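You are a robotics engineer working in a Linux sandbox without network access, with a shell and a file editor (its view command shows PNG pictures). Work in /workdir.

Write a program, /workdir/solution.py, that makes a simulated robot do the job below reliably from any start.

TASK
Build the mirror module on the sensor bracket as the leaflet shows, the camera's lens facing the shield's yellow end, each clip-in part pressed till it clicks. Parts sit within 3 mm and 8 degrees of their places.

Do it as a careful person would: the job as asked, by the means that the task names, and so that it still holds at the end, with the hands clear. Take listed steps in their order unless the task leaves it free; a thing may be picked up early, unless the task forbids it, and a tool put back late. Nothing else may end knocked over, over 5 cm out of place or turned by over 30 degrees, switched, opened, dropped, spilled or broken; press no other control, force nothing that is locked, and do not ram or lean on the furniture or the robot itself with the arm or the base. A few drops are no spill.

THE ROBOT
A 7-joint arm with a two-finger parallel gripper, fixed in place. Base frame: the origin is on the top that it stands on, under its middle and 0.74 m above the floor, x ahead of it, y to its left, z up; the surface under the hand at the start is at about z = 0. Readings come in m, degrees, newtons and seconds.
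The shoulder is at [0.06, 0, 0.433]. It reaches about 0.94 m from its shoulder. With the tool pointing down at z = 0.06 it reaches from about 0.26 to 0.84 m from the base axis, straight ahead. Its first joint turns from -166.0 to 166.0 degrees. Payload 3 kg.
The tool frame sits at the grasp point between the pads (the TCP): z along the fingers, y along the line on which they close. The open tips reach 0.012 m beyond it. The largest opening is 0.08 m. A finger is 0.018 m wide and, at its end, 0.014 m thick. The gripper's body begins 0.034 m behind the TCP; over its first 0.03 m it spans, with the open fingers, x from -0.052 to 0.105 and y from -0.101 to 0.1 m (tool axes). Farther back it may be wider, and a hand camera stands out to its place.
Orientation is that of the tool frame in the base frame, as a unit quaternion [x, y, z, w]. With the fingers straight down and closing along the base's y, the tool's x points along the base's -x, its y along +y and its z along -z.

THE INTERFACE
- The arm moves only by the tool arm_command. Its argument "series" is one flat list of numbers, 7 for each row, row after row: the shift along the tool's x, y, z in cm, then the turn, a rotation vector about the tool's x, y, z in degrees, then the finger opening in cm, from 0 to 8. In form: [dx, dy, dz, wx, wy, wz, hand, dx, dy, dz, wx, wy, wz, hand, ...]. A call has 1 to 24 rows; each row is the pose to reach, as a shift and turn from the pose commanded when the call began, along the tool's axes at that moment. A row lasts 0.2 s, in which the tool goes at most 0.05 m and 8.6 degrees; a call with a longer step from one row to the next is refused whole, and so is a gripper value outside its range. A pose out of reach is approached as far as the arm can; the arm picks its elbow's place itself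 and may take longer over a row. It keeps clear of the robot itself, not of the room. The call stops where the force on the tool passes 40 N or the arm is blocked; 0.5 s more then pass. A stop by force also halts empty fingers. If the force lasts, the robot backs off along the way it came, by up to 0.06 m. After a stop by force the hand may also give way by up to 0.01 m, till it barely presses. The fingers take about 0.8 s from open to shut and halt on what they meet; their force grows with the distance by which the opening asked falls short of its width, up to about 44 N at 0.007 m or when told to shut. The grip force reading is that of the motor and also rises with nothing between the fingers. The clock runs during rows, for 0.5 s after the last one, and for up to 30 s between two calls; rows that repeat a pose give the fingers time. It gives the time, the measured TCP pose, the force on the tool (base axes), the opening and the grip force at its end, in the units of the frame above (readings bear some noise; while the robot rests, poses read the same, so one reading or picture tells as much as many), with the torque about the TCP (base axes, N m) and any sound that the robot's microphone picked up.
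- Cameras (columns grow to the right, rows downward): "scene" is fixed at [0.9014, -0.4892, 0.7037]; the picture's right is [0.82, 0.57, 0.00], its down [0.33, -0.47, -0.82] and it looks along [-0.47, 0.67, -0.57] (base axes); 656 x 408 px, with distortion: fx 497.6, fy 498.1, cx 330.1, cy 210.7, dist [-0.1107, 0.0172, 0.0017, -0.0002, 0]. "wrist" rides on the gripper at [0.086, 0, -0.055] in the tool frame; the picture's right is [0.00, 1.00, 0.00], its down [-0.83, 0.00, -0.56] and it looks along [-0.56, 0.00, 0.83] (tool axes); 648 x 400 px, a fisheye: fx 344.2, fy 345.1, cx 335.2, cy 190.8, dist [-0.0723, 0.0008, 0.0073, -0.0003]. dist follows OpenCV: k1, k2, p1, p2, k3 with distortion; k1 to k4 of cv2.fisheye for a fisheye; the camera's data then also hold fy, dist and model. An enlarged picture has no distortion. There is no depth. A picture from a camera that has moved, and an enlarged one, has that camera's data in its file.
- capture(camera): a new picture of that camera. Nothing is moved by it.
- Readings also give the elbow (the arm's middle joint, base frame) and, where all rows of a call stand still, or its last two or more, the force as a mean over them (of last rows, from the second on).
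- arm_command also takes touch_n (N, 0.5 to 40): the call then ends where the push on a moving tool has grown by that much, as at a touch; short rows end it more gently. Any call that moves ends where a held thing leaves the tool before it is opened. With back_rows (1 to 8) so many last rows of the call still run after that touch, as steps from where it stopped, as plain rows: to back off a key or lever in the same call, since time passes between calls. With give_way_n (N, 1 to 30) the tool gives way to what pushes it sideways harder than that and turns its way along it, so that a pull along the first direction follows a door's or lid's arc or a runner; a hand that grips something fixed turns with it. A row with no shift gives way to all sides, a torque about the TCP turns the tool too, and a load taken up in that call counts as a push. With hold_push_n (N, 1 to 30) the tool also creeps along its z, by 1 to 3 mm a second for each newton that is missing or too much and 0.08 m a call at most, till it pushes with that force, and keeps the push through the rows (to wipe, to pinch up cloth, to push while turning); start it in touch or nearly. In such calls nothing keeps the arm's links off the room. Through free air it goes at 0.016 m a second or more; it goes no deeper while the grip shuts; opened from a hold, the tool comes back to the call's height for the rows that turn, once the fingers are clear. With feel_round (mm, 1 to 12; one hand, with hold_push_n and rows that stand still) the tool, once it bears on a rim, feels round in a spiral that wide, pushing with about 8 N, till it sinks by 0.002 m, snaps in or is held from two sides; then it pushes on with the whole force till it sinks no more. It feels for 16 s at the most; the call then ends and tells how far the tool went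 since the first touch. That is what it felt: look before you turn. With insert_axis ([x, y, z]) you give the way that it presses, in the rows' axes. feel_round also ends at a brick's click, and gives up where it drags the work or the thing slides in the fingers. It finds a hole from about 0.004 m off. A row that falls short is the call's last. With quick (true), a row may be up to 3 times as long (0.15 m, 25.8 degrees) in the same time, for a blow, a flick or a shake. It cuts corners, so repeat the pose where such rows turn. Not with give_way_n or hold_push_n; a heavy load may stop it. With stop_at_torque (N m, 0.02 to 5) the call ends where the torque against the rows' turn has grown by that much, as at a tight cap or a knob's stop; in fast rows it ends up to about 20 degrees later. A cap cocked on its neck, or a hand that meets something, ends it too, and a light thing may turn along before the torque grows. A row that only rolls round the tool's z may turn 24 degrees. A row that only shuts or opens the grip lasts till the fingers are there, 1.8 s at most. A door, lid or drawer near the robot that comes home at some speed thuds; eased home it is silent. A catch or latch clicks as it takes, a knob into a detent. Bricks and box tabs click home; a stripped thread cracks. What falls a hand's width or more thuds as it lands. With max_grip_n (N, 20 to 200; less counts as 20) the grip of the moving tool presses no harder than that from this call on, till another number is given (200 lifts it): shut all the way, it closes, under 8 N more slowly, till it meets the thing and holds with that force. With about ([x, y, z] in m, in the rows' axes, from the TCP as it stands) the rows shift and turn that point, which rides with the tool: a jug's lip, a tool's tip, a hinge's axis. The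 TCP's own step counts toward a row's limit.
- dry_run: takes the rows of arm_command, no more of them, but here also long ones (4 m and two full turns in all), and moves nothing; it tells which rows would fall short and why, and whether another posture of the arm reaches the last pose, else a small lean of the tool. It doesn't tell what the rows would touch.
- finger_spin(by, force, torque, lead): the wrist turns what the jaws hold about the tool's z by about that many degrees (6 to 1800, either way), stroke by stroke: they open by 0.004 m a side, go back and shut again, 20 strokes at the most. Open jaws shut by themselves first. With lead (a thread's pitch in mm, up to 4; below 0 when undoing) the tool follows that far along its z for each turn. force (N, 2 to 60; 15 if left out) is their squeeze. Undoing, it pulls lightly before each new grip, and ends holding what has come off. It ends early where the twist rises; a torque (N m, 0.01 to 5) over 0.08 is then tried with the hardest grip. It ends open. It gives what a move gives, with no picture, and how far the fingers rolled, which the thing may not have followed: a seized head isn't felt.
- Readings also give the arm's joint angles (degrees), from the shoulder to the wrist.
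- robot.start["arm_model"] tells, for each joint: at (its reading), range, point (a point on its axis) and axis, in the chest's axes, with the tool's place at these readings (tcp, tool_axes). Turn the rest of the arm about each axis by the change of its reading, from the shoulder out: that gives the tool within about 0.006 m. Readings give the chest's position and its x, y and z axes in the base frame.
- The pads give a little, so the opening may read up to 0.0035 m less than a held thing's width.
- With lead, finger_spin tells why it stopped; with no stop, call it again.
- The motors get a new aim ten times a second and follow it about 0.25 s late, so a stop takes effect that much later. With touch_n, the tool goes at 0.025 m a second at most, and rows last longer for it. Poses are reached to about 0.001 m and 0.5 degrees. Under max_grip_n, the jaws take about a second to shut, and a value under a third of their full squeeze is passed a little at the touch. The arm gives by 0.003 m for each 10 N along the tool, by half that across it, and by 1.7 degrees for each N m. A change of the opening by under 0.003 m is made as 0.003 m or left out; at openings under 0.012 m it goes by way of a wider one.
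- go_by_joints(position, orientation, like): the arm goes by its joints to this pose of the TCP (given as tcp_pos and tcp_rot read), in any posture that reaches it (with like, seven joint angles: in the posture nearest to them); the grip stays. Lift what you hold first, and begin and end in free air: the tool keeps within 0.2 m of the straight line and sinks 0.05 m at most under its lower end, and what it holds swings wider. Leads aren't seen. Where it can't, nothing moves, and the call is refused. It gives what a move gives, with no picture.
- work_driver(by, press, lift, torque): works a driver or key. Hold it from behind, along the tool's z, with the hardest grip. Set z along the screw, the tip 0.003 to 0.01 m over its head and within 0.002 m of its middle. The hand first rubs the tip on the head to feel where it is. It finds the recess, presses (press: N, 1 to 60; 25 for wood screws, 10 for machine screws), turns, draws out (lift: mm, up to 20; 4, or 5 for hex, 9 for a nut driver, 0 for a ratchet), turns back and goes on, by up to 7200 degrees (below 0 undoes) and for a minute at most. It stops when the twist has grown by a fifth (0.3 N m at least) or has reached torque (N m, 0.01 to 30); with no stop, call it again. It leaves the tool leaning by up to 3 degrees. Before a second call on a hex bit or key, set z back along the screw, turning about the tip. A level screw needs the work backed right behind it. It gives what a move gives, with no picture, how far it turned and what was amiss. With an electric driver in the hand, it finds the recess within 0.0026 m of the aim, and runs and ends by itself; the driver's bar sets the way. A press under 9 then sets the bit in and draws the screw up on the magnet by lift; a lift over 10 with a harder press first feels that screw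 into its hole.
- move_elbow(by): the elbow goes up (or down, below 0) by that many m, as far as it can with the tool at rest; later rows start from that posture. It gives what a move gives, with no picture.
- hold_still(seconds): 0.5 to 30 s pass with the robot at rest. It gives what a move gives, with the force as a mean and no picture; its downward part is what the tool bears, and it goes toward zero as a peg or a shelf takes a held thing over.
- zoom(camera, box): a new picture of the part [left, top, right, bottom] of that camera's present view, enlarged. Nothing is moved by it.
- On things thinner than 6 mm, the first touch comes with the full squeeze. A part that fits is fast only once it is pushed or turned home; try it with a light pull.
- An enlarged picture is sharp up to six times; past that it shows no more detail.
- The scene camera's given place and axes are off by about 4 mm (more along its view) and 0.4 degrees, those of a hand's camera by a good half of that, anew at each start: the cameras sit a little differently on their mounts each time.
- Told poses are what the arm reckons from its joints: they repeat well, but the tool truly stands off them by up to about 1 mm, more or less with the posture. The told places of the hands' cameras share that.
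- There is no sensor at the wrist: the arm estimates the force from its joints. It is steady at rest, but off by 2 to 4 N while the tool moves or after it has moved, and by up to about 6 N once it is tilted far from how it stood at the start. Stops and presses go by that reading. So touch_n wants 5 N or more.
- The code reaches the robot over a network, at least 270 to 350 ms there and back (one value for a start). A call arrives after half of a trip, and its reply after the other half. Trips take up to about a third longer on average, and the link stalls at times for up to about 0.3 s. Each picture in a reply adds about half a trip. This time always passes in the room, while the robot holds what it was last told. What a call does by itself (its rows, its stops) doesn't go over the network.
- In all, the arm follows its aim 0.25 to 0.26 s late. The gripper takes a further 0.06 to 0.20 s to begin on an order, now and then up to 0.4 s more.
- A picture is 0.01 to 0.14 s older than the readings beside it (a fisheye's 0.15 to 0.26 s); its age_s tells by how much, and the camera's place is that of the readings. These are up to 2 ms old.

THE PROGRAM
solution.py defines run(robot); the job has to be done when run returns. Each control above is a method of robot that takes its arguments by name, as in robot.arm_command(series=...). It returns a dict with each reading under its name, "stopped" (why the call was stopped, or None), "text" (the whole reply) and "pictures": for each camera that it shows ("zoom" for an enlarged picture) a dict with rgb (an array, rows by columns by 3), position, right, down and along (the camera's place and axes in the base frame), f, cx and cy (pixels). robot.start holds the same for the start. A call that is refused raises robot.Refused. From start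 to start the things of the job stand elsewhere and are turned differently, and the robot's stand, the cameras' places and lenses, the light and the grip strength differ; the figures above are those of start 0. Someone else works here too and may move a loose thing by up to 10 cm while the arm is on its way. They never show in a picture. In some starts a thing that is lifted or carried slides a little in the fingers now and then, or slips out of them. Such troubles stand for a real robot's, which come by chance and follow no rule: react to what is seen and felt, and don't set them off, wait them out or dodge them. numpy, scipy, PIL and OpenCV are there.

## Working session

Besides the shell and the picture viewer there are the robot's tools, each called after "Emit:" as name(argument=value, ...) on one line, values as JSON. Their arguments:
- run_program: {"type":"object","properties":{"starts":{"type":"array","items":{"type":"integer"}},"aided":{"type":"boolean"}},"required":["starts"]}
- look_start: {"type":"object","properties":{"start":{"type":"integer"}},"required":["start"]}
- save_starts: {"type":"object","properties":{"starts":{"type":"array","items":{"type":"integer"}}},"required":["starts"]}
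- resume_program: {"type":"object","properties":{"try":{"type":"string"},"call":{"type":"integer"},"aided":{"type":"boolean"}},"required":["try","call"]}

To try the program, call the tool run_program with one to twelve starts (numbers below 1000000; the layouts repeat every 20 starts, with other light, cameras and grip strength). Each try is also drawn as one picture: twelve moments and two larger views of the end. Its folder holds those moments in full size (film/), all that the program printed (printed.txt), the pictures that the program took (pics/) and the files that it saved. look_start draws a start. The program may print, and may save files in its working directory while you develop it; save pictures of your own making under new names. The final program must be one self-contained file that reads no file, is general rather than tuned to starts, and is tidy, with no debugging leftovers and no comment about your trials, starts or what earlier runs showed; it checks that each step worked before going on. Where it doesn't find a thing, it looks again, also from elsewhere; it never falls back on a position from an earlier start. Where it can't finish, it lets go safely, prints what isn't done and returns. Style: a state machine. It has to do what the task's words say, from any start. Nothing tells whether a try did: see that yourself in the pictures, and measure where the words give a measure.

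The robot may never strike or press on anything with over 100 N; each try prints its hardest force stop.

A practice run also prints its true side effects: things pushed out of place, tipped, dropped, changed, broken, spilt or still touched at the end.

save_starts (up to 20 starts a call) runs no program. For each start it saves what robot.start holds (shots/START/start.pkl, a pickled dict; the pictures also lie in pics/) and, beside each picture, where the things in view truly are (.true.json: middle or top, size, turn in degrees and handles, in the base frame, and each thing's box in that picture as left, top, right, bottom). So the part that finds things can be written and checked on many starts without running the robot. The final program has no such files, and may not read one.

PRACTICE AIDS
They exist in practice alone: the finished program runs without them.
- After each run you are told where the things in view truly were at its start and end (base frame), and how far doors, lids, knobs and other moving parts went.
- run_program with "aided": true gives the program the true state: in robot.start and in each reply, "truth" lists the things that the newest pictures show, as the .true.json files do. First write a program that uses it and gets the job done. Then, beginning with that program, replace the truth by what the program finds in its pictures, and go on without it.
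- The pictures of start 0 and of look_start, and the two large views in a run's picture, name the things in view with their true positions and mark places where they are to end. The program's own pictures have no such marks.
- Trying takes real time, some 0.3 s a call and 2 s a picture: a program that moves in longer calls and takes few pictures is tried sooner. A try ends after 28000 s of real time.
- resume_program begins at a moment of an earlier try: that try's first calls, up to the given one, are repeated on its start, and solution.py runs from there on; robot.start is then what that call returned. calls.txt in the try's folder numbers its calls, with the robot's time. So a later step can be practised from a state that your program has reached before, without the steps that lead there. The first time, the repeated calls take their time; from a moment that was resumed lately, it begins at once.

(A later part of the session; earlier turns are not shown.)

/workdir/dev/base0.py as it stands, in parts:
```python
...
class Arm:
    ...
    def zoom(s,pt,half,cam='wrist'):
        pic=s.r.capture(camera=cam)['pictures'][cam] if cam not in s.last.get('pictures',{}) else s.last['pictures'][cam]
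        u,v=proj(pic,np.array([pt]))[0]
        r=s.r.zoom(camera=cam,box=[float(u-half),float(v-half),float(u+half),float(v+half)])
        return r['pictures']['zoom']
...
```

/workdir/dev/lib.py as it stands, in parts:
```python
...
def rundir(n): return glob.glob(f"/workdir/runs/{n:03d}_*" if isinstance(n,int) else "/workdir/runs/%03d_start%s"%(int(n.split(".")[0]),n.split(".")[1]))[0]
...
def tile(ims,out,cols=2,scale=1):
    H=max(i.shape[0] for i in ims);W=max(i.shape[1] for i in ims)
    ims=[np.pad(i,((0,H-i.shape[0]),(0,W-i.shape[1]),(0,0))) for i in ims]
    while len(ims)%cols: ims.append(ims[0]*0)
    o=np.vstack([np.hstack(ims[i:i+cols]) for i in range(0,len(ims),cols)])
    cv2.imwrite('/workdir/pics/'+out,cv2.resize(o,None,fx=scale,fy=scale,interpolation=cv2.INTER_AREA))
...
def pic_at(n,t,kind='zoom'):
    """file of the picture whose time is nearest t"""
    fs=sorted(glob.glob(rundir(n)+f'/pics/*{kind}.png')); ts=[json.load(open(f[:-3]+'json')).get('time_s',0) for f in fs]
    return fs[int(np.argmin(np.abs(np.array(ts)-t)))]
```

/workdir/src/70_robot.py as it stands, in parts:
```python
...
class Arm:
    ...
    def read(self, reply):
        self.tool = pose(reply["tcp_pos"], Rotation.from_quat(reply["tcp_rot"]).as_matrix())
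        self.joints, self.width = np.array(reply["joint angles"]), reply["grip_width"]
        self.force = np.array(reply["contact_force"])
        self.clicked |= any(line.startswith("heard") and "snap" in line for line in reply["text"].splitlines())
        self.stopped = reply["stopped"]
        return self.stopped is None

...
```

```bash
cd /workdir; cat src/80_job.py
```

```text
# -------------------------------------------------------------------------------- the state machine

SURE = 0.5                  # share of a drawing's edges that a picture must bear out
HELD = 0.4                  # the same for a part between the fingers
TOUCH = 8                   # newtons that count as a touch


class Stuck(Exception):
    """The job can't be taken further."""


class Job:
    """Each state is a method that does one step, checks it and gives the next state."""

    def __init__(self, robot):
        self.robot, self.arm = robot, Arm(robot)
        self.eyes = Eyes(robot, self.arm)
        self.parts = [Part(kind) for kind, _, _ in LEAFLET_STEPS]
        self.room = Room(self.parts)
        self.planner = Planner(self.arm.model, self.room)
        self.router = Router(self.planner)
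        self.step, self.tries = 0, Counter()
        self.part = self.move = None
        self.in_hand = None         # pose of the held part in the tool's frame
        self.last_seen = None       # where a part was before it went missing
        self.dropped = False

    def run(self):
        state = self.find_bracket
        while state is not None:
            state = state()

    # .................................................................................. helpers

    def count(self, what, most):
        """Counts a try at something for the present step, and gives up after the last."""
        self.tries[self.step, what] += 1
        if self.tries[self.step, what] > most:
            raise Stuck(f"too many tries to {what}")
        return self.tries[self.step, what]

    def travel(self, goal):
        """Goes through free air to a posture.  Tells whether it got there."""
        load = None if self.in_hand is None else (self.part, self.in_hand)
        shun = []
        for _ in range(4):
            chain = self.router.route(self.arm.joints, goal, max(self.arm.width, self.arm.opening), load, shun)
            if chain is None:
                return False
            try:
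                for leg in zip(chain, chain[1:]):
                    if not self.arm.swing(leg[1]):
                        return False
                return True
            except self.robot.Refused as refusal:
                self.say(f"refused: {refusal}")  #dbg
                shun.append(leg)
        return False

    def face(self, target, distance, **options):
        """Brings the camera to face a point."""
        postures = self.router.viewpoints(target, distance, self.arm.joints, self.eyes.place, **options)
        return any(self.travel(posture) for posture in postures[:4])

    def plan_of(self, view, but=None):
        return Plan(view, self.room.bracket, self.room.shapes(but) + self.eyes.hand())

    def seat(self):
        _, at, height = LEAFLET_STEPS[self.step]
        return self.room.bracket @ pose(np.r_[at, height] * MM)

    def missing(self):
        return [part for part in self.parts if part.where is None]

    # ........................................................................ getting to know the bench

    def bracket_in(self, view, guesses, reach=10):
        fits = [fit_on_table(view, BRACKET, guess @ about_z(half), reach, 5, self.eyes.hand(), 0.4)
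                for guess in guesses for half in (0, 180)]
        return max(fits, key=lambda fit: fit[1], default=(None, 0))

    def find_bracket(self):
        """The fixed camera tells roughly where the bracket is; the hand's camera makes sure."""
        self.arm.line(raised(self.arm.tool, max(0.33 - self.arm.tool[2, 3], 0)), 0.04)
        scene = self.eyes.scene()
        guess, share = self.bracket_in(scene, bracket_guesses(scene))
        places = [about_z(bearing) @ pose((0.5, 0, 0)) for bearing in (0, 50, -50, 100, -100)]
        for place in [guess] * (share > 0.35) + places:
            if not self.face(place[:3, 3], 0.5):
                continue
            wide = self.eyes.wide()
            where, share = self.bracket_in(wide, bracket_guesses(wide))
            self.say(f"bracket {share:.2f}")  #dbg
            if share > 0.4:
                self.room.bracket = where
                return lambda: self.find_leaflet([scene, wide])
        raise Stuck("the bracket was not found")

    def find_leaflet(self, views):
        """The leaflet is the tallest thing in the arm's way."""
        where, score = fit_leaflet([self.plan_of(view) for view in views])
        self.say(f"leaflet {score:.2f} {where[:2, 3]} {yaw_of(where):.0f}")  #dbg
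        if score < 0.55 and self.count("find the leaflet", 9) < 3:
            self.face(apply(self.room.bracket, [0.12 * (-1)**len(views), 0.12, 0]), 0.5)
            return lambda: self.find_leaflet([*views, self.eyes.wide()])
        self.room.leaflet, self.room.floor = where, CARTON_HEIGHT
        return self.measure_bracket

    def measure_bracket(self):
        """Views from three sides give the bracket's true pose and how the camera sits on the hand."""
        views, rough, hands = [], [], []
        middle, turn_ = self.room.bracket[:3, 3], 40 * self.count("measure the bracket", 3)
        bearing = np.degrees(np.arctan2(middle[1], middle[0]))
        for side in (0, 120, 240):
            if self.face(middle, 0.3, headings=bearing + turn_ + side + np.arange(-30, 31, 10), slant=25):
                view = self.eyes.close(apply(self.room.bracket, BRACKET.hull))
                where, share = fit_on_table(view, BRACKET, self.room.bracket, 8, 3, self.eyes.hand(), 0.4)
                self.say(f"  view {share:.2f} {where[:2, 3]}")  #dbg
                if share > 0.4:
                    views, rough, hands = [*views, view], [*rough, where], [*hands, self.eyes.hand()]
        if len(views) < 2:
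            return self.measure_bracket
        bracket, mount, share = calibrate(views, rough, hands)
        self.say(f"calibrated {share:.2f} {bracket[:2, 3] * 1000} {yaw_of(bracket):.2f} {mount[:3, 3] * 1000} {turn_of(mount)}")  #dbg
        if share < 0.4:
            return self.measure_bracket
        self.room.bracket, self.eyes.mount, self.room.bench = bracket, mount, Bench(bracket)
        return self.survey

    def survey(self):
        """Looks at whatever of the bench isn't explained yet, till all parts and cartons are known."""
        bench = self.room.bench
        open_ = bench.unexplained(self.room.shapes(), self.arm.model.shoulder)
        worth = cv2.GaussianBlur(open_.astype(np.float32), (0, 0), 7) * open_
        if self.last_seen is not None:
            worth = np.sqrt(worth) * np.exp(-np.linalg.norm(bench.points - self.last_seen, axis=-1) / 0.1)
        self.say(f"survey: {open_.sum()} open, worth {worth.max():.2f}, missing {[p.kind.name for p in self.missing()]}")  #dbg
        if not self.missing() and (worth.max() < 0.3 or self.room.floor < CARTON_HEIGHT):
            self.room.floor, self.last_seen = 1.5 * MM, None
            return self.choose
        if not open_.any() or self.count("look round", 99) % 14 == 0:
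            self.count(f"find the {self.missing()[0].kind.name}" if self.missing() else "survey", 2)
            bench.forget()
            self.dropped = True
            return self.survey
        target = bench.points[np.unravel_index(np.argmax(worth), worth.shape)]
        bench.looks += 0.5 * (np.linalg.norm(bench.points - target, axis=-1) < 0.05)
        if self.face(target, 0.42):
            self.take_stock(self.eyes.wide())
        return self.survey

    def take_stock(self, wide):
        """Enlarges each unknown patch of a picture to see whether it is a missing part."""
        plan, done = self.plan_of(wide), []
        for _ in range(12):
            kinds = {part.kind for part in self.missing()}
            guesses = [(score, kind, where) for kind in kinds for score, where in plan.guesses(kind, self.rests(kind))]
            guesses = [guess for guess in guesses if all(np.linalg.norm(guess[2][:3, 3] - at) > 0.04 for at in done)]
            if not guesses:
                break
            score, kind, where = max(guesses, key=lambda guess: guess[0] + 2 * guess[1].radius)
            done.append(where[:3, 3])
            round_it = level(circle(max(kind.radius + 0.02, 0.085), where[:2, 3], facets=8), 0.015)
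            for part in self.recognise(self.plan_of(self.eyes.close(round_it))):
                plan.hide(part.kind.shape, part.where)
        self.room.bench.add(plan)

    def rests(self, kind):
        return kind.rests if self.dropped else kind.rests[:2 if kind is MIRROR_STEM else 1]

    def recognise(self, plan):
        """Gives a place to each missing part that a close picture shows."""
        while self.missing():
            parts = {part.kind: part for part in self.missing()}.values()
            fits = [(*plan.best_fit(part.kind, self.rests(part.kind)), part) for part in parts]
            self.say("   " + " ".join(f"{p.kind.name}={s:.2f}" for s, _, p in fits if s))  #dbg
            share, where, part = max(fits, key=first)
            if share < SURE:
                break
            part.where = where
            plan.hide(part.kind.shape, where)
            yield part

    # ............................................................................ fetching a part

    def choose(self):
        """Plans the next move of the part that the leaflet asks for."""
        if self.step == len(LEAFLET_STEPS):
            return self.withdraw
        kind = LEAFLET_STEPS[self.step][0]
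        self.count(f"fetch the {kind.name}", 9)
        loose = [part for part in self.parts if part.kind is kind and not part.seated]
        for plan in (lambda part: self.planner.next_move(part, self.seat()), self.planner.drag_move):
            for self.part in loose:
                self.move = plan(self.part)
                if self.move is not None:
                    self.say(f"== {kind.name}: cost {self.move.cost:.1f} w {self.move.width * 1000:.0f} lean {lean_of(self.move.pick.tool):.0f} > {lean_of(self.move.put.tool):.0f} seat {self.move.put.seat}")  #dbg
                    return self.approach
        raise Stuck(f"the hand can't get at the {kind.name}")

    def approach(self):
        """Goes to the part and makes sure that it still lies where it was seen."""
        part, pick = self.part, self.move.pick
        self.arm.jaws(self.move.span + PLAY)
        if not self.travel(pick.joints):
            self.planner.refused.append(pick.tool)
            return self.choose
        if not self.look_again(part):
            return self.search([part])
        grip = self.move.grip(inverse(pick.where) @ pick.tool)
        station = self.planner.station(part, part.where, grip, lifted=self.move.width > 0)
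        if np.isinf(station.costs[0]) or not part.kind.alike(pick.where, part.where, 0.008, 6):
            return self.choose
        self.move = self.move._replace(pick=station.stop(0))
        return self.grasp if self.move.width else self.drag

    def look_again(self, part):
        """Measures a loose part from close by.  Tells whether it was there."""
        kind, before = part.kind, part.where
        round_it = apply(before, kind.shape.middle + (kind.shape.hull - kind.shape.middle) * (1 + 0.02 / kind.radius))
        plan = self.plan_of(self.eyes.close(round_it), but=part)
        spins = kind.round and abs(before[2, 2]) > 0.9
        middle = pose(apply(before, kind.shape.middle))
        starts = [middle @ about_z(angle) @ inverse(middle) @ before for angle in ([0] if spins else [0, 90, 180, 270])]
        fits = [fit_on_table(plan.view, kind.shape, start, 6, 0 if spins else 6, plan.things) for start in starts]
        where, share = max(fits, key=lambda fit: fit[1] + 0.04 * (fit is fits[0]))
        if share < SURE:
            share, where = plan.best_fit(kind, self.rests(kind))
        self.say(f"  look {[round(f[1], 2) for f in fits]} {share:.2f}")  #dbg
        if share < SURE:
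            return False
        if spins and abs(where[2, 2]) > 0.9:
            where = pose(where[:3, 3], before[:3, :3])
        upright_frame = pose(where[:3, 3])
        shift, share = fit_freely(plan.view, [(kind.shape, where)], upright_frame, (3, 3, 0.4, 0.01, 0.01, 0.01), plan.things)
        part.where = shift @ inverse(upright_frame) @ where
        self.say(f"    {share:.2f} moved {(part.where - before)[:3, 3] * 1000} {gap(before, where)[1]:.1f}")  #dbg
        return True

    def search(self, parts):
        """Forgets where these parts were and has the survey look for them."""
        self.last_seen = self.arm.tool[:3, 3] * [1, 1, 0] if parts[0].where is None else parts[0].where[:3, 3]
        for part in parts:
            part.where, part.seated = None, False
        self.room.floor = CARTON_HEIGHT
        self.room.bench.forget()
        return self.survey

    def drag(self):
        """Draws the part along the bench under the shut fingertips."""
        arm, part, pick, put = self.arm, self.part, self.move.pick, self.move.put
        shift = pose((put.where - pick.where)[:3, 3])
        if arm.line(pose(pick.way) @ pick.tool) and arm.line(pick.tool, touch_n=TOUCH):
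            arm.line(raised(pick.tool, -10 * MM), 0.002, touch_n=5)
            self.say(f"  drag touch {(arm.tool - pick.tool)[:3, 3] * 1000} {arm.force}")  #dbg
            arm.line(shift @ arm.tool, 0.006, **arm.pushing(6, -UP))
            self.say(f"  drag end {(arm.tool - put.tool)[:3, 3] * 1000} {arm.force}")  #dbg
            part.where = shift @ part.where
        else:
            self.planner.refused.append(pick.tool)
        arm.line(raised(arm.tool, 8 * MM))
        arm.line(pose(pick.way) @ arm.tool)
        return self.choose if self.look_again(part) else self.search([part])

    def grasp(self):
        """Takes the part and lifts it; the opening tells whether it is held."""
        part, pick, arm = self.part, self.move.pick, self.arm
        above = pose(pick.way) @ pick.tool
        if arm.line(above) and arm.line(pick.tool, touch_n=TOUCH):
            arm.jaws(0)
            self.say(f"  grasp off {(inverse(pick.tool) @ arm.tool)[:3, 3] * 1000} width {arm.width * 1000:.1f}")  #dbg
            if self.holds():
                self.in_hand, part.where = inverse(pick.tool) @ part.where, None
                arm.line(above)
                return self.carry
            arm.jaws(self.move.span + PLAY)
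        elif arm.stopped is None:
            self.planner.refused.append(pick.tool)
        self.say(f"  grasp failed {arm.stopped} {gap(arm.tool, pick.tool)}")  #dbg
        arm.line(above)
        if self.count("grasp", 8) % 2 == 0:
            self.planner.refused.append(pick.tool)
        near = [other for other in self.parts if not other.seated and gap(other.where, part.where)[0] < 0.25]
        return self.search([part, *near])

    def holds(self):
        return -4 * MM < self.arm.width - self.move.width < 1.5 * MM

    def carry(self):
        arrived = self.holds() and self.travel(self.move.put.joints)
        if not self.holds():
            return self.lost
        if not arrived:
            self.planner.refused.append(self.move.put.tool)
            return self.replan
        return self.line_up

    def replan(self):
        """Finds a place for the part as it now sits in the fingers."""
        self.count("carry", 8)
        grip = self.move.grip(inverse(self.in_hand))
        move = self.planner.next_move(self.part, self.seat(), grip)
        if move is None:
            raise Stuck(f"there is no place for the {self.part.kind.name}")
        self.move = move
        return self.carry

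    def lost(self):
        self.say(f"  LOST at {self.arm.tool[:3, 3]} {self.arm.stopped}")  #dbg
        self.in_hand, self.dropped = None, True
        self.arm.jaws(0.08)
        return self.search([self.part])

    # ............................................................................ putting it in

    def line_up(self):
        """Holds the part just over its place and measures both in one picture."""
        arm, put, kind = self.arm, self.move.put, self.part.kind
        self.count("line up", 12)
        over = pose(unit(put.way) * (kind.depth * put.seat + 15 * MM)) @ put.where
        arm.line(over @ inverse(self.in_hand), touch_n=TOUCH)
        if not self.holds():
            return self.lost
        around = apply(put.where, level(oblong(0.1, 0.1), 0)) if put.seat else np.zeros((0, 3))
        view = self.eyes.close(np.vstack([apply(arm.tool @ self.in_hand, kind.shape.hull), around]))
        in_hand, share = fit_held(view, kind.shape, arm.tool, self.in_hand, self.eyes.hand())
        self.say(f"  in hand {share:.2f} {(in_hand @ inverse(self.in_hand))[:3, 3] * 1000} {turn_of(in_hand @ inverse(self.in_hand))}")  #dbg
        if share > HELD:
            self.in_hand = in_hand
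        grip = self.move.grip(inverse(self.in_hand))
        if np.isinf(self.planner.station(self.part, put.where, grip, put.seat).costs[0]):
            arm.line(pose(put.way) @ put.tool)
            return self.replan
        if not put.seat:
            return self.set_down
        seat, share = self.seat_in(view, put.where, [(kind.shape, arm.tool @ self.in_hand)])
        self.say(f"  seat {share:.2f} {(seat - put.where)[:3, 3] * 1000} {turn_of(seat @ inverse(put.where))}")  #dbg
        return lambda: self.insert(seat)

    def seat_in(self, view, seat, others):
        """A seat's pose as this picture shows it."""
        built = [(BRACKET, self.room.bracket), *[(part.kind.shape, part.where) for part in self.parts if part.seated]]
        seen, share = fit_freely(view, built, seat, (0.6, 0.6, 0.6, 0.15, 0.15, 0.2), others + self.eyes.hand())
        return (seen if share > 0.35 else seat), share

    def insert(self, seat):
        """Lowers the part into its seat and presses it home."""
        arm, kind = self.arm, self.part.kind
        home = seat @ inverse(self.in_hand)
        for height in (4, 2, 1):
            arm.line(raised(home, kind.depth + height * MM), 0.004, touch_n=TOUCH)
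        self.say(f"  over {(arm.tool - home)[:3, 3] * 1000} {turn_of(arm.tool @ inverse(home))}")  #dbg
        arm.clicked = False
        arm.line(home, 0.002, touch_n=6)
        self.say(f"  touch {(arm.tool - home)[:3, 3] * 1000} {arm.force}")  #dbg
        for force in (12, 20, 27, 30):
            if not self.holds():
                return self.lost
            arm.line(raised(arm.tool, -0.022), 0.001, touch_n=force)
            height = (arm.tool - home)[2, 3]
            self.say(f"  press {force} {(arm.tool - home)[:3, 3] * 1000} {arm.force} {arm.clicked} {arm.stopped}")  #dbg
            if arm.clicked or (not kind.clicks and height < MM):
                return lambda: self.let_go(seat)
            if height > kind.depth - MM > 0:
                break
        arm.line(raised(arm.tool, kind.depth + 10 * MM))
        return self.line_up

    def let_go(self, seat):
        """Opens the jaws, lifts the hand and sees whether the part sits in its place."""
        arm, part, shape = self.arm, self.part, self.part.kind.shape
        arm.jaws(self.move.span + SEAT_PLAY)
        self.in_hand = None
        arm.line(raised(arm.tool, WAY))
        view = self.eyes.close(np.vstack([apply(seat, shape.hull), apply(seat, level(oblong(0.1, 0.1), 0))]))
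        seat = self.seat_in(view, self.move.put.where, [(shape, seat)])[0]
        where, share = fit_freely(view, [(shape, seat)], seat, (0.5, 0.5, 3, 2, 2, 1), self.room.shapes() + self.eyes.hand())
        self.say(f"  check {share:.2f} {(where - seat)[:3, 3] * 1000} {turn_of(inverse(seat) @ where)}")  #dbg
        part.where, part.seated = self.move.put.where, True
        self.step += 1
        return self.choose

    def set_down(self):
        """Puts the part on the bench, to take it again with another grip."""
        arm, put = self.arm, self.move.put
        goal = put.where @ inverse(self.in_hand)
        arm.line(pose(unit(put.way) * 6 * MM) @ goal, touch_n=TOUCH)
        arm.line(raised(goal, -2 * MM), 0.002, touch_n=5)
        self.say(f"  set down {(arm.tool - goal)[:3, 3] * 1000} {arm.force}")  #dbg
        if not self.holds():
            return self.lost
        arm.jaws(self.move.span + PLAY)
        self.part.where, self.in_hand = put.where, None
        arm.line(pose(put.way) @ goal)
        return self.choose

    def withdraw(self):
        self.arm.line(raised(self.arm.tool, 0.08))


def run(robot):
    Job(robot).run()
```

```bash
cd /workdir; cat dev/log.py dev/lib.py dev/build.sh dev/sum.sh dev/resume.sh dev/mont.py; ls dev runs
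```

```text
import traceback as _tb, pickle as _pk, os as _os
_log = open("log.txt", "w")
_read = Arm.read
def _read2(self, reply):
    self.t = reply["t"]
    for l in reply["text"].splitlines():
        if l.startswith(("out of", "stopped")) and "changed by as much" not in l or l.startswith("heard") and "snap" not in l:
            _log.write(f"      [{self.t:.0f}] {l[:170]}\n")
    return _read(self, reply)
Arm.read = _read2
def _say(self, text):
    _log.write(f"{self.arm.t:4.0f} {text}\n"); _log.flush()
Job.say = _say
np.set_printoptions(precision=2, suppress=True, linewidth=170)
class _Robot:
    def __init__(s, r): s.watch, s.seen = None, 0; s.r, s.n, s.start, s.Refused = r, 0, r.start, r.Refused
    def __getattr__(s, k):
        f = getattr(s.r, k)
        def g(**a):
            s.n += 1
            r = f(**a)
            for t in (r.get("truth") or []) if s.watch and r.get("pictures") else ():
                if t["name"] == s.watch: _log.write(f"      TRUE {t['name']} {t['centre']} yaw {t['yaw']} tilt {t['tilt']} z {t['foot_top_z']}\n"); s.seen += 1
            if s.seen > 1: s.watch, s.seen = None, 0
            return r
        return g
_snaps = []
def _snap(job, tag, **more):
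    b = job.room.bench
    _snaps.append(dict(tag=tag, call=job.robot.n, t=job.arm.t, step=job.step, bracket=job.room.bracket, leaflet=job.room.leaflet, floor=job.room.floor,
        parts=[(p.where, p.seated) for p in job.parts], mount=job.eyes.mount, place=job.eyes.place, joints=job.arm.joints, opening=job.arm.opening,
        bench=b and (np.packbits(b.table), np.packbits(b.card), b.to_carton.astype(np.float16)), in_hand=job.in_hand, refused=list(job.planner.refused),
        part=job.part and job.parts.index(job.part), dropped=job.dropped, **more))
    _pk.dump(dict(start={k: v for k, v in job.robot.start.items() if k not in ("pictures", "truth")}, lens={k: v for k, v in job.robot.start["pictures"]["wrist"].items() if k != "rgb"}, snaps=_snaps), open("snaps.pk", "wb"))
_choose, _travel = Job.choose, Job.travel
def _choose2(self):
    _snap(self, "choose"); self.say(f"-- snap {len(_snaps) - 1} call {self.robot.n}")
    return _choose(self)
def _travel2(self, goal):
    ok = _travel(self, goal)
    if not ok: _snap(self, "travel", goal=goal); self.say(f"   NO ROUTE snap {len(_snaps) - 1}")
    return ok
Job.choose, Job.travel = _choose2, _travel2
_lost = Job.lost
def _lost2(self):
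    self.robot.watch = self.part.kind.name; _snap(self, "lost")
    self.say(f"  in B frame {apply(inverse(self.room.bracket), self.arm.tool[:3, 3])} from {gap(self.arm.tool, self.move.pick.tool)[0] if self.move.pick else -1:.3f} to {gap(self.arm.tool, self.move.put.tool)[0]:.3f} call {self.robot.n}")
    return _lost(self)
Job.lost = _lost2
def _restore(job, s):
    job.step, job.room.bracket, job.room.leaflet, job.room.floor = s["step"], s["bracket"], s["leaflet"], s["floor"]
    for p, (w, seated) in zip(job.parts, s["parts"]): p.where, p.seated = w, seated
    job.eyes.mount, job.eyes.place, job.arm.opening, job.dropped, job.in_hand = s["mount"], s["place"], s["opening"], s["dropped"], s["in_hand"]
    job.planner.refused = list(s["refused"]); job.part = None if s["part"] is None else job.parts[s["part"]]
    if s["bench"]:
        b = job.room.bench = Bench(s["bracket"])
        b.table, b.card = (np.unpackbits(a)[:b.table.size].reshape(b.table.shape) > 0 for a in s["bench"][:2]); b.to_carton = s["bench"][2].astype(float)
RESUME = None
def run(robot):
    robot = _Robot(robot)
    if RESUME:
        d = RESUME_DATA; robot.start = {**d["start"], **robot.start, "pictures": {"wrist": {**d["lens"], "rgb": np.zeros((400, 648, 3), np.uint8)}}}
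    job = Job(robot)
    if RESUME:
        _restore(job, d["snap"]); robot.n = d["snap"]["call"]; job.find_bracket = job.choose
    try:
        job.run()
    except Exception:
        _log.write(_tb.format_exc()); print(_tb.format_exc().splitlines()[-1])
    print("step", job.step)
    _log.flush()
import glob, json, os, sys, pickle
for _f in sorted(glob.glob('/workdir/src/*.py')):
    exec(compile(open(_f).read(),_f,'exec'),globals())
np.set_printoptions(precision=3,suppress=True,linewidth=170)
def rundir(n): return glob.glob(f"/workdir/runs/{n:03d}_*" if isinstance(n,int) else "/workdir/runs/%03d_start%s"%(int(n.split(".")[0]),n.split(".")[1]))[0]
def load(f,mount=None):
    j=json.load(open(f[:-3]+'json')); j['rgb']=cv2.imread(f)[...,::-1]; v=View(j,mount); v.name=os.path.basename(f)[:-4]; return v
def views(n,kind='zoom',mount=None): return [load(f,mount) for f in sorted(glob.glob(f'{rundir(n)}/pics/*{kind}.png'))]
def draw(sights,values,scale=1,img=None,col=(0,0,255)):
    v=sights[0].view
    im=cv2.resize(v.rgb[...,::-1],None,fx=scale,fy=scale,interpolation=cv2.INTER_CUBIC) if img is None else img
    for s in sights:
        uv=s.pixels(values,s.in_sight(values,5000))
        for u,w in (uv+0.5)*scale-0.5: cv2.circle(im,(int(u*16),int(w*16)),12,col,-1,cv2.LINE_AA,4)
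    return im
def tile(ims,out,cols=2,scale=1):
    H=max(i.shape[0] for i in ims);W=max(i.shape[1] for i in ims)
    ims=[np.pad(i,((0,H-i.shape[0]),(0,W-i.shape[1]),(0,0))) for i in ims]
    while len(ims)%cols: ims.append(ims[0]*0)
    o=np.vstack([np.hstack(ims[i:i+cols]) for i in range(0,len(ims),cols)])
    cv2.imwrite('/workdir/pics/'+out,cv2.resize(o,None,fx=scale,fy=scale,interpolation=cv2.INTER_AREA))
def ortho(v,frame,z,x0,x1,y0,y1,res=0.25,grid=10):
    xs=np.arange(x0,x1,res);ys=np.arange(y1,y0,-res);X,Y=np.meshgrid(xs,ys)
    uv=v.project(apply(frame,np.c_[X.ravel(),Y.ravel(),np.full(X.size,z)]*MM)).reshape(*X.shape,2)
    im=cv2.remap(v.rgb[...,::-1].copy(),uv.astype(np.float32),None,cv2.INTER_LINEAR)
    if grid:
        for x in np.arange(np.ceil(x0/grid)*grid,x1,grid):
            cv2.putText(im,f'{x:.0f}',(int((x-x0)/res)-6,10),0,0.33,(0,0,255),1)
            for y in np.arange(np.ceil(y0/grid)*grid,y1,grid): cv2.circle(im,(int(round((x-x0)/res)),int(round((y1-y)/res))),1,(0,0,255),-1)
        for y in np.arange(np.ceil(y0/grid)*grid,y1,grid): cv2.putText(im,f'{y:.0f}',(0,int((y1-y)/res)+3),0,0.33,(0,0,255),1)
    return im
class DimSight(Sight):
    """values = [... , dims deltas]; basis: d corners / d dim"""
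    def __init__(s,view,shape,place,basis,n0,**k):
        super().__init__(view,shape,place,**k); s.basis=basis; s.n0=n0
    def pixels(s,values,index):
        c=s.shape.corners+np.tensordot(values[s.n0:s.n0+len(s.basis)],s.basis,1) if len(s.basis) else s.shape.corners
        e=s.shape.ends[index];f=s.shape.share[index]
        return s.view.pixels(apply(s.place(values),c[e[:,0]]*(1-f)+c[e[:,1]]*f))
def dimfit(build,dims,free,V,placer,vals,spread,widths,step=1.2,dspread=2,others=()):
    vals=np.array(vals,float);n0=len(vals)
    def corners(d):
        so,ma=build(d); return np.vstack([*so,*ma])*MM
    for w in widths:
        sh=Shape(*build(dims),step=step)
        basis=np.array([(corners({**dims,k:dims[k]+0.01})-corners(dims))/0.01 for k in free])
        S=[DimSight(v,sh,placer(v,i),basis,n0,others=others) for i,v in enumerate(V)]
        x,share=settle(S,np.r_[vals,np.zeros(len(free))],np.r_[spread,np.full(len(free),dspread)],(w,))
        vals=x[:n0]
        for k,d in zip(free,x[n0:]): dims[k]+=d
    sh=Shape(*build(dims),step=step)
    print('share %.2f'%share,vals[:12],{k:round(float(dims[k]),2) for k in free})
    return vals,[Sight(v,sh,placer(v,i),others=others) for i,v in enumerate(V)]
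def offline(n,k):
    """Job restored from snapshot k of run n, without a robot"""
    src=open('/workdir/dev/log.py').read(); exec(src[src.index('def _restore'):src.index('RESUME = None')],globals())
    d=pickle.load(open(rundir(n)+'/snaps.pk','rb'))
    class R: start={**d['start'],'pictures':{'wrist':{**d['lens'],'rgb':np.zeros((400,648,3),np.uint8)}}}
    job=Job(R); s=d['snaps'][k]; _restore(job,s); job.arm.joints=s['joints']; job.arm.tool=job.arm.model.forward(s['joints'][None])[0][0]; job.say=print
    return job,s
def pic_at(n,t,kind='zoom'):
    """file of the picture whose time is nearest t"""
    fs=sorted(glob.glob(rundir(n)+f'/pics/*{kind}.png')); ts=[json.load(open(f[:-3]+'json')).get('time_s',0) for f in fs]
    return fs[int(np.argmin(np.abs(np.array(ts)-t)))]
#!/bin/bash
# build.sh [extra file]: src/*.py (+ an experiment that redefines run) -> solution.py
cd /workdir && cat src/*.py $1 > solution.py && python3 -m py_compile solution.py && wc -l solution.py
#!/bin/bash
# sum.sh RUN: the notable lines of each log
for d in /workdir/runs/$(printf %03d $1)_*; do echo "--- ${d##*_} $(tail -1 $d/printed.txt)"; grep -h "LOST\|B frame\|TRUE\|failed\|refused\|Stuck\|Error\|40 N\|out of reach\|heard\|w 0 lean" $d/log.txt | cut -c1-${2:-130} | head -${3:-12}; done
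#!/bin/bash
# resume.sh RUN SNAP [extra.py]: builds solution.py that starts from a snapshot; prints the call to resume from
cd /workdir; python3 - $1 $2 > /tmp/res.py <<'P'
import sys,glob,pickle,base64,zlib
a=sys.argv[1].split('.'); d=pickle.load(open(glob.glob(f'/workdir/runs/{int(a[0]):03d}_'+('start'+a[1] if a[1:] else '*'))[0]+'/snaps.pk','rb')); d['snap']=d.pop('snaps')[int(sys.argv[2])]
print('import zlib,base64\nRESUME=True\nRESUME_DATA=_pk.loads(zlib.decompress(base64.b64decode(%r)))'%base64.b64encode(zlib.compress(pickle.dumps(d))))
print('call',d['snap']['call'],'t',d['snap']['t'],file=sys.stderr)
P
cat src/*.py dev/log.py /tmp/res.py $3 > solution.py
import cv2,glob,sys,numpy as np,os
def mont(files,out,cols=2,scale=1.0):
    im=[]; H=max(cv2.imread(f).shape[0] for f in files)
    for f in files:
        i=cv2.imread(f); j=np.zeros((H,656,3),np.uint8); h,w=min(H,i.shape[0]),min(656,i.shape[1]); j[:h,:w]=i[:h,:w]
        j=cv2.resize(j,None,fx=scale,fy=scale,interpolation=cv2.INTER_AREA)
        cv2.putText(j,os.path.basename(f)[:-4],(3,14),0,0.5,(0,0,255),1); im.append(j)
    while len(im)%cols: im.append(im[0]*0)
    cv2.imwrite(out,np.vstack([np.hstack(im[i:i+cols]) for i in range(0,len(im),cols)]))
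if __name__=='__main__':
    a=sys.argv[1].split('.'); run=glob.glob(f'/workdir/runs/{int(a[0]):03d}_'+('start'+a[1] if a[1:] else '*'))[0]
    f=sorted(glob.glob(f'{run}/pics/*{sys.argv[2]}*.png'))
    f=eval('f['+sys.argv[3]+']') if ':' in sys.argv[3] else [f[int(k)] for k in sys.argv[3].split(',')]
    mont(f,sys.argv[4] if len(sys.argv)>4 else '/workdir/pics/v.png',int(sys.argv[5]) if len(sys.argv)>5 else 2,float(sys.argv[6]) if len(sys.argv)>6 else 1)
dev:
base0.py
build.sh
cal0.pk
cal1.pk
layouts.pk
lib.py
log.py
mont.py
resume.sh
sum.sh
t1.py
t10.py
t11.py
t12.py
t13.py
t14.py
t15.py
t16.py
t17.py
t18.py
t2.py
t3.py
t4.py
t5.py
t6.py
t7.py
t8.py
t9.py
x1.py
x2.py

runs:
002_start0
003_start0
004_start0
005_start0
006_start0
007_start0
008_start0
009_start0
010_start5
011_start0
012_start0
013_start0
014_start0
014_start17
015_start1
015_start2
015_start3
015_start4
016_start10
016_start11
016_start12
016_start5
016_start6
016_start7
016_start8
016_start9
```

```bash
cd /workdir; head -20 runs/016_start11/calls.txt | cut -c1-160; ls runs/016_start11/pics | head -12; grep -n "in hand\|==\|LOST" runs/016_start11/log.txt | cut -c1-150; cat runs/016_start11/pics/*zoom.json | head -c 900
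```

```text
1 1.1 s arm_command
2 1.4 s capture
3 5.5 s go_by_joints
4 5.9 s capture
5 11.0 s go_by_joints
6 11.3 s zoom
7 15.0 s go_by_joints
8 15.3 s zoom
9 18.7 s go_by_joints
10 21.7 s go_by_joints
11 22.0 s zoom
12 25.9 s go_by_joints
13 29.2 s go_by_joints
14 29.5 s capture
15 31.3 s zoom
16 34.5 s zoom
17 36.2 s zoom
18 38.9 s zoom
19 41.3 s zoom
20 43.4 s zoom
000_scene.json
000_scene.png
000_wrist.json
000_wrist.png
002_scene.json
002_scene.png
004_wrist.json
004_wrist.png
007_zoom.json
007_zoom.png
009_zoom.json
009_zoom.png
34:  75 == lane camera: cost 0.7 w 36 lean 0 > 0 seat True
38:  97   in hand 0.75 [ 0.54 -0.2   0.1 ] [ 0.02 -0.09  0.02]
46: 111 == glare shield: cost 3.9 w 36 lean 18 > 18 seat True
50: 118 == glare shield: cost 4.1 w 36 lean 24 > 24 seat True
54: 140   in hand 0.83 [-1.3   0.15  2.1 ] [ -0.13 -15.    -0.04]
55: 150   in hand 0.79 [-0.26  0.09 -3.61] [ 0.05 15.71 -0.21]
58: 158 == glare shield: cost 0.7 w 36 lean 0 > 0 seat True
62: 174   in hand 0.62 [ 0.81 -0.05  0.45] [ 0.2  -1.12 -0.13]
70: 189 == humidity sensor: cost 0.9 w 18 lean 0 > 0 seat True
74: 208   in hand 0.54 [ 4.79  0.17 -1.55] [-0.15 -8.6   0.11]
75: 219   in hand 0.93 [-5.45 -0.16  4.61] [ 0.23  9.12 -0.21]
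78: 226 == humidity sensor: cost 0.9 w 18 lean 0 > 0 seat True
82: 246   in hand 0.74 [0.95 0.63 0.25] [ 0.04 -0.19  0.29]
91: 263 == sensor lens: cost 1.0 w 32 lean 0 > 0 seat True
95: 282   in hand 0.88 [0.65 0.3  2.25] [ 0.15 -0.27  0.03]
102: 295 == light sensor: cost 0.6 w 40 lean 0 > 0 seat True
109: 312   LOST at [0.49 0.25 0.1 ] the held thing left the tool; the commanded pose is now the measured one
{"position": [0.3669, 0.1401, 0.2594], "right": [-0.8827, 0.47, -0.0021], "down": [0.3837, 0.7233, 0.574], "along": [0.2713, 0.5058, -0.8188], "f": 504.8, "cx": 351.0, "cy": 378.9, "age_s": 0.187}{"position": [0.5816, 0.2256, 0.2598], "right": [-0.3096, -0.9508, -0.0022], "down": [-0.7781, 0.252, 0.5754], "along": [-0.5466, 0.1798, -0.8179], "f": 539.8, "cx": 364.0, "cy": 402.2, "age_s": 0.195}{"position": [0.3639, 0.2976, 0.2899], "right": [0.3095, 0.9509, -0.0027], "down": [0.8945, -0.2902, 0.3402], "along": [0.3227, -0.1077, -0.9404], "f": 545.5, "cx": 343.7, "cy": 403.3, "age_s": 0.185}{"position": [0.7652, 0.1375, 0.4197], "right": [-0.0006, -1.0, -0.0032], "down": [-0.9957, 0.0003, 0.0918], "along": [-0.0918, 0.0032, -0.9957], "f": 1243.9, "cx": 137.4, "cy": -294.1, "age_s": 0.202}{"position": [0.7652, 0.1375, 0.4197], "right": [-0.0006, -1.0, -0.0032], "down": [-0.9957, 0.0003, 0.
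```

```bash
cd /workdir; python3 - <<'P'
import re
s=open('dev/lib.py').read()
s=s[:s.index('def pic_at')]+'''def pic_at(n,t,kind='zoom'):
    """file of the zoom whose time is nearest t"""
    fs=sorted(glob.glob(rundir(n)+'/pics/*zoom.png'),key=lambda f:int(os.path.basename(f).split('_')[0])); ts=[float(l.split()[1]) for l in open(rundir(n)+'/calls.txt') if l.split()[-1]=='zoom']
    return fs[int(np.argmin(np.abs(np.array(ts[:len(fs)])-t)))]
'''
open('dev/lib.py','w').write(s)
P
cat > dev/t19.py <<'P'
exec(open('/workdir/dev/lib.py').read())
L=[('16.11',140),('16.11',150),('16.11',208),('16.11',219),('16.5',154),('16.8',285)]
tile([cv2.imread(pic_at(n,t)) for n,t in L],'v.png',3,0.75)
print([pic_at(n,t) for n,t in L])
P
python3 dev/t19.py; sed -n 46,80p runs/016_start11/log.txt | cut -c1-170; grep -n -A3 "154" runs/016_start5/log.txt | cut -c1-170 | head
```

```text
['/workdir/runs/016_start11/pics/090_zoom.png', '/workdir/runs/016_start11/pics/096_zoom.png', '/workdir/runs/016_start11/pics/133_zoom.png', '/workdir/runs/016_start11/pics/139_zoom.png', '/workdir/runs/016_start5/pics/095_zoom.png', '/workdir/runs/016_start8/pics/181_zoom.png']
 111 == glare shield: cost 3.9 w 36 lean 18 > 18 seat True
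 118   look [0.55, 0.14, 0.38, 0.13] 0.55
 118     0.73 moved [-1.24  1.48  1.09] 0.1
 118 -- snap 2 call 59
 118 == glare shield: cost 4.1 w 36 lean 24 > 24 seat True
 126   look [0.95, 0.17, 0.43, 0.16] 0.95
 126     0.96 moved [ 0.11 -0.03  0.25] 0.1
 133   grasp off [0.18 0.47 0.82] width 35.2
 140   in hand 0.83 [-1.3   0.15  2.1 ] [ -0.13 -15.    -0.04]
 150   in hand 0.79 [-0.26  0.09 -3.61] [ 0.05 15.71 -0.21]
 154   set down [2.35 0.61 1.62] [ 0.9 -1.5  3.3]
 158 -- snap 3 call 79
 158 == glare shield: cost 0.7 w 36 lean 0 > 0 seat True
 160   look [0.82, 0.14, 0.37, 0.14] 0.82
 160     0.90 moved [2.12 0.45 0.96] 0.3
 167   grasp off [ 0.   -0.35 -0.44] width 35.2
 174   in hand 0.62 [ 0.81 -0.05  0.45] [ 0.2  -1.12 -0.13]
 174   seat 0.88 [-0.01 -0.44  0.11] [-0.07 -0.15  0.03]
 179   over [ 0.21 -0.55  6.06] [ 0.05 -0.06 -0.3 ]
 181   touch [-0.09  0.05  2.26] [ 1.9 -0.2  4.1]
 183   press 12 [-0.09  0.45  2.36] [2.5 0.3 4.1] False stopped in row 7: the force on the tool changed by as much as was asked; the commanded pose now lies on the row's 
 186   press 20 [-0.19 -0.05  1.16] [ 3.3 -0.8  2.8] True stopped in row 8: the force on the tool changed by as much as was asked; the commanded pose now lies on the row'
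 189   check 0.59 [ 0.02 -0.14 -0.04] [ 0.33 -0.01 -0.21]
 189 -- snap 4 call 97
 189 == humidity sensor: cost 0.9 w 18 lean 0 > 0 seat True
 194   look [0.91, 0.23, 0.91, 0.23] 0.91
 194     0.91 moved [ 0.45 -0.82  0.02] 0.0
 201   grasp off [-0.11 -0.14 -0.38] width 17.2
 208   in hand 0.54 [ 4.79  0.17 -1.55] [-0.15 -8.6   0.11]
 219   in hand 0.93 [-5.45 -0.16  4.61] [ 0.23  9.12 -0.21]
 224   set down [0.87 0.02 0.28] [1.  0.7 2.1]
 226 -- snap 5 call 116
 226 == humidity sensor: cost 0.9 w 18 lean 0 > 0 seat True
 228   look [0.96, 0.35, 0.96, 0.35] 0.96
 228     0.96 moved [0.88 0.22 0.31] 0.1
55: 154   in hand 0.59 [-6.51 -0.39 -3.15] [ 0.51 15.68 -0.1 ]
56-Traceback (most recent call last):
57-  File "solution.py", line 1942, in run
58-    job.run()
```

View /workdir/pics/v.png

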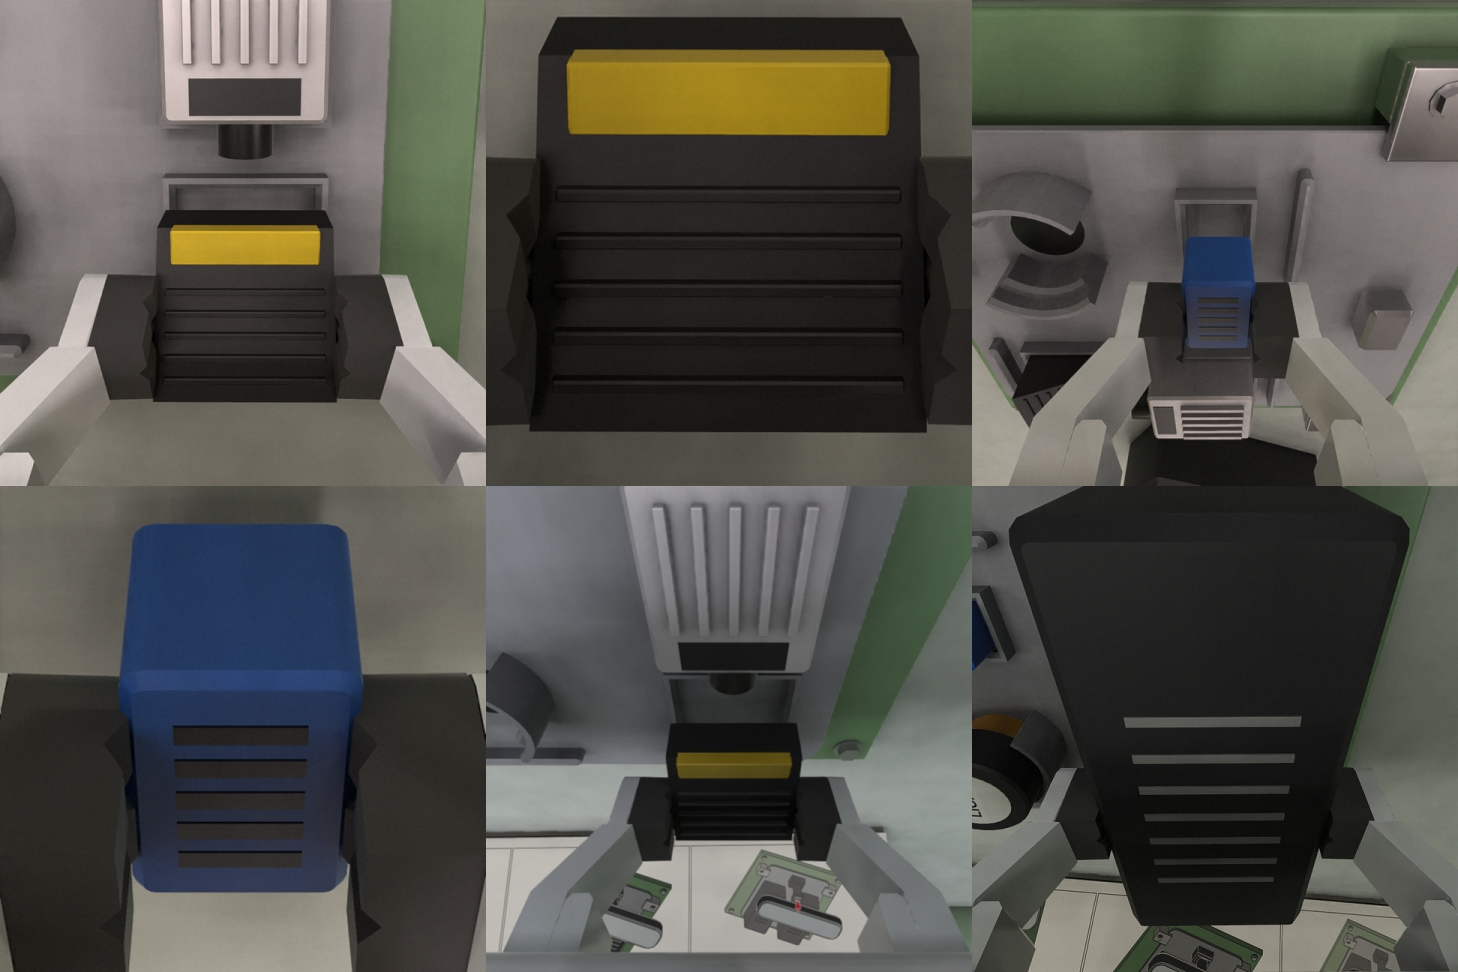

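```bash
cd /workdir; for r in 13 14 15 16; do dev/sum.sh $r 150 7; done 2>/dev/null | grep -v "heard: pop"
```

```text
--- start0 step 7
      [115] heard: snap
 141   LOST at [0.5  0.02 0.08] the held thing left the tool; the commanded pose is now the measured one
      [184] heard: snap
      [222] heard: snap
      [289] heard: snap
      [329] heard: snap
      [370] heard: snap
--- start0 step 9
 200   grasp failed None (np.float64(0.0011997681369851157), np.float64(0.3876696210735524))
 473   grasp failed stopped in row 3: the force on the tool changed by as much as was asked; the commanded pose now lies on the row's line, as far alo
 487   grasp failed stopped in row 3: the force on the tool changed by as much as was asked; the commanded pose now lies on the row's line, as far alo
      [562] stopped in row 3: the force on the tool passed its limit at 40 N (the readings are from after the stop); the commanded pose is now the mea
 562   press 22 [-0.5   0.27  0.59] [ 0.1 -1.2 -3.4] True stopped in row 3: the force on the tool passed its limit at 40 N (the readings are from afte
--- start17 step 7
 252   grasp failed None (np.float64(0.0004932060377084976), np.float64(0.4214304693118346))
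    raise Stuck(f"too many tries to {what}")
<run_path>.Stuck: too many tries to line up
--- start1 step 1
 123   LOST at [ 0.51 -0.21  0.1 ] the held thing left the tool; the commanded pose is now the measured one
 127 == glare shield: cost 0.0 w 0 lean 0 > 0 seat False
 148 == glare shield: cost 0.0 w 0 lean 0 > 0 seat False
 165 == glare shield: cost 0.0 w 0 lean 0 > 0 seat False
 182 == glare shield: cost 0.0 w 0 lean 0 > 0 seat False
 199 == glare shield: cost 0.0 w 0 lean 0 > 0 seat False
 216 == glare shield: cost 0.0 w 0 lean 0 > 0 seat False
--- start2 step 9
 149 == humidity sensor: cost 0.1 w 0 lean 8 > 8 seat False
--- start3 step 9
--- start4 step 9
 140   grasp failed None (np.float64(0.0010915684626638562), np.float64(0.2597637789605621))
 308   LOST at [0.39 0.07 0.1 ] the held thing left the tool; the commanded pose is now the measured one
--- start10 step 9
 397 == sensor cover: cost 0.2 w 0 lean 8 > 8 seat False
--- start11 step 4
 312   in B frame [ 0.05 -0.03  0.1 ] from 0.202 to 0.093 call 162
 312   LOST at [0.49 0.25 0.1 ] the held thing left the tool; the commanded pose is now the measured one
      TRUE light sensor [0.492, 0.225, 0.034] yaw -158.0 tilt 12 z [0.02, 0.047]
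      TRUE light sensor [0.492, 0.225, 0.034] yaw -158.0 tilt 12 z [0.02, 0.047]
    raise Stuck(f"too many tries to {what}")
<run_path>.Stuck: too many tries to find the light sensor
--- start12 step 9
--- start5 step 1
    raise Stuck(f"there is no place for the {self.part.kind.name}")
<run_path>.Stuck: there is no place for the glare shield
--- start6 step 9
 489 == mirror head: cost 0.7 w 0 lean 24 > 24 seat False
 497 == mirror head: cost 0.6 w 0 lean 24 > 24 seat False
--- start7 step 0
  91   in B frame [-0.04 -0.03  0.11] from 0.174 to 0.066 call 47
  91   LOST at [0.4  0.25 0.11] the held thing left the tool; the commanded pose is now the measured one
      TRUE lane camera [0.42, 0.22, 0.039] yaw -54.0 tilt 23 z [0.022, 0.056]
      TRUE lane camera [0.42, 0.22, 0.039] yaw -54.0 tilt 23 z [0.022, 0.056]
    raise Stuck(f"the hand can't get at the {kind.name}")
<run_path>.Stuck: the hand can't get at the lane camera
--- start8 step 9
--- start9 step 2
 184   in B frame [ 0.08 -0.03  0.11] from 0.190 to 0.079 call 96
 184   LOST at [0.52 0.25 0.11] the held thing left the tool; the commanded pose is now the measured one
      TRUE humidity sensor [0.663, 0.204, 0.009] yaw 70.0 tilt 180 z [0.0, 0.017]
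      TRUE humidity sensor [0.663, 0.204, 0.009] yaw 70.0 tilt 180 z [0.0, 0.017]
 189 == humidity sensor: cost 0.0 w 0 lean 0 > 0 seat False
 211 == humidity sensor: cost 0.0 w 0 lean 0 > 0 seat False
      [224] stopped in row 3: the force on the tool passed its limit at 40 N (the readings are from after the stop); the commanded pose is now the mea
```

```bash
cd /workdir; cat > dev/t19.py <<'P'
exec(open('/workdir/dev/lib.py').read())
def after(n,t,kind):
    fs=sorted(glob.glob(rundir(n)+'/pics/*.png'),key=lambda f:int(os.path.basename(f).split('_')[0]))
    k=int(os.path.basename(pic_at(n,t)).split('_')[0])
    return [f for f in fs if int(os.path.basename(f).split('_')[0])>=k and kind in f]
for n,t in (('16.7',95),('16.11',316),('16.9',188),('15.1',127)): print(n,[os.path.basename(f) for f in after(n,t,'')][:14])
L=after('16.7',95,'zoom')[:2]+after('16.11',316,'zoom')[:2]+after('16.9',188,'zoom')[:1]+after('15.1',127,'zoom')[:1]
tile([cv2.imread(f) for f in L],'v.png',3,0.75)
P
python3 dev/t19.py
```

```text
16.7 ['068_zoom.png', '071_wrist.png', '072_zoom.png', '073_zoom.png', '075_wrist.png', '077_zoom.png', '078_zoom.png', '082_wrist.png', '083_zoom.png', '084_zoom.png', '085_zoom.png', '086_zoom.png', '088_zoom.png', '089_zoom.png']
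16.11 ['205_zoom.png', '209_wrist.png', '210_zoom.png', '213_wrist.png', '214_zoom.png', '215_zoom.png', '216_zoom.png', '217_zoom.png', '218_zoom.png', '223_wrist.png', '224_zoom.png', '225_zoom.png', '226_zoom.png', '230_wrist.png']
16.9 ['125_zoom.png', '130_zoom.png', '138_zoom.png', '141_zoom.png', '149_zoom.png', '151_zoom.png', '159_zoom.png', '161_zoom.png', '169_zoom.png', '171_zoom.png', '179_zoom.png', '181_zoom.png', '189_zoom.png', '191_zoom.png']
15.1 ['085_zoom.png', '089_zoom.png', '098_zoom.png', '100_zoom.png', '109_zoom.png', '111_zoom.png', '120_zoom.png', '122_zoom.png', '130_zoom.png', '133_zoom.png', '141_zoom.png', '143_zoom.png', '151_zoom.png', '153_zoom.png']
```

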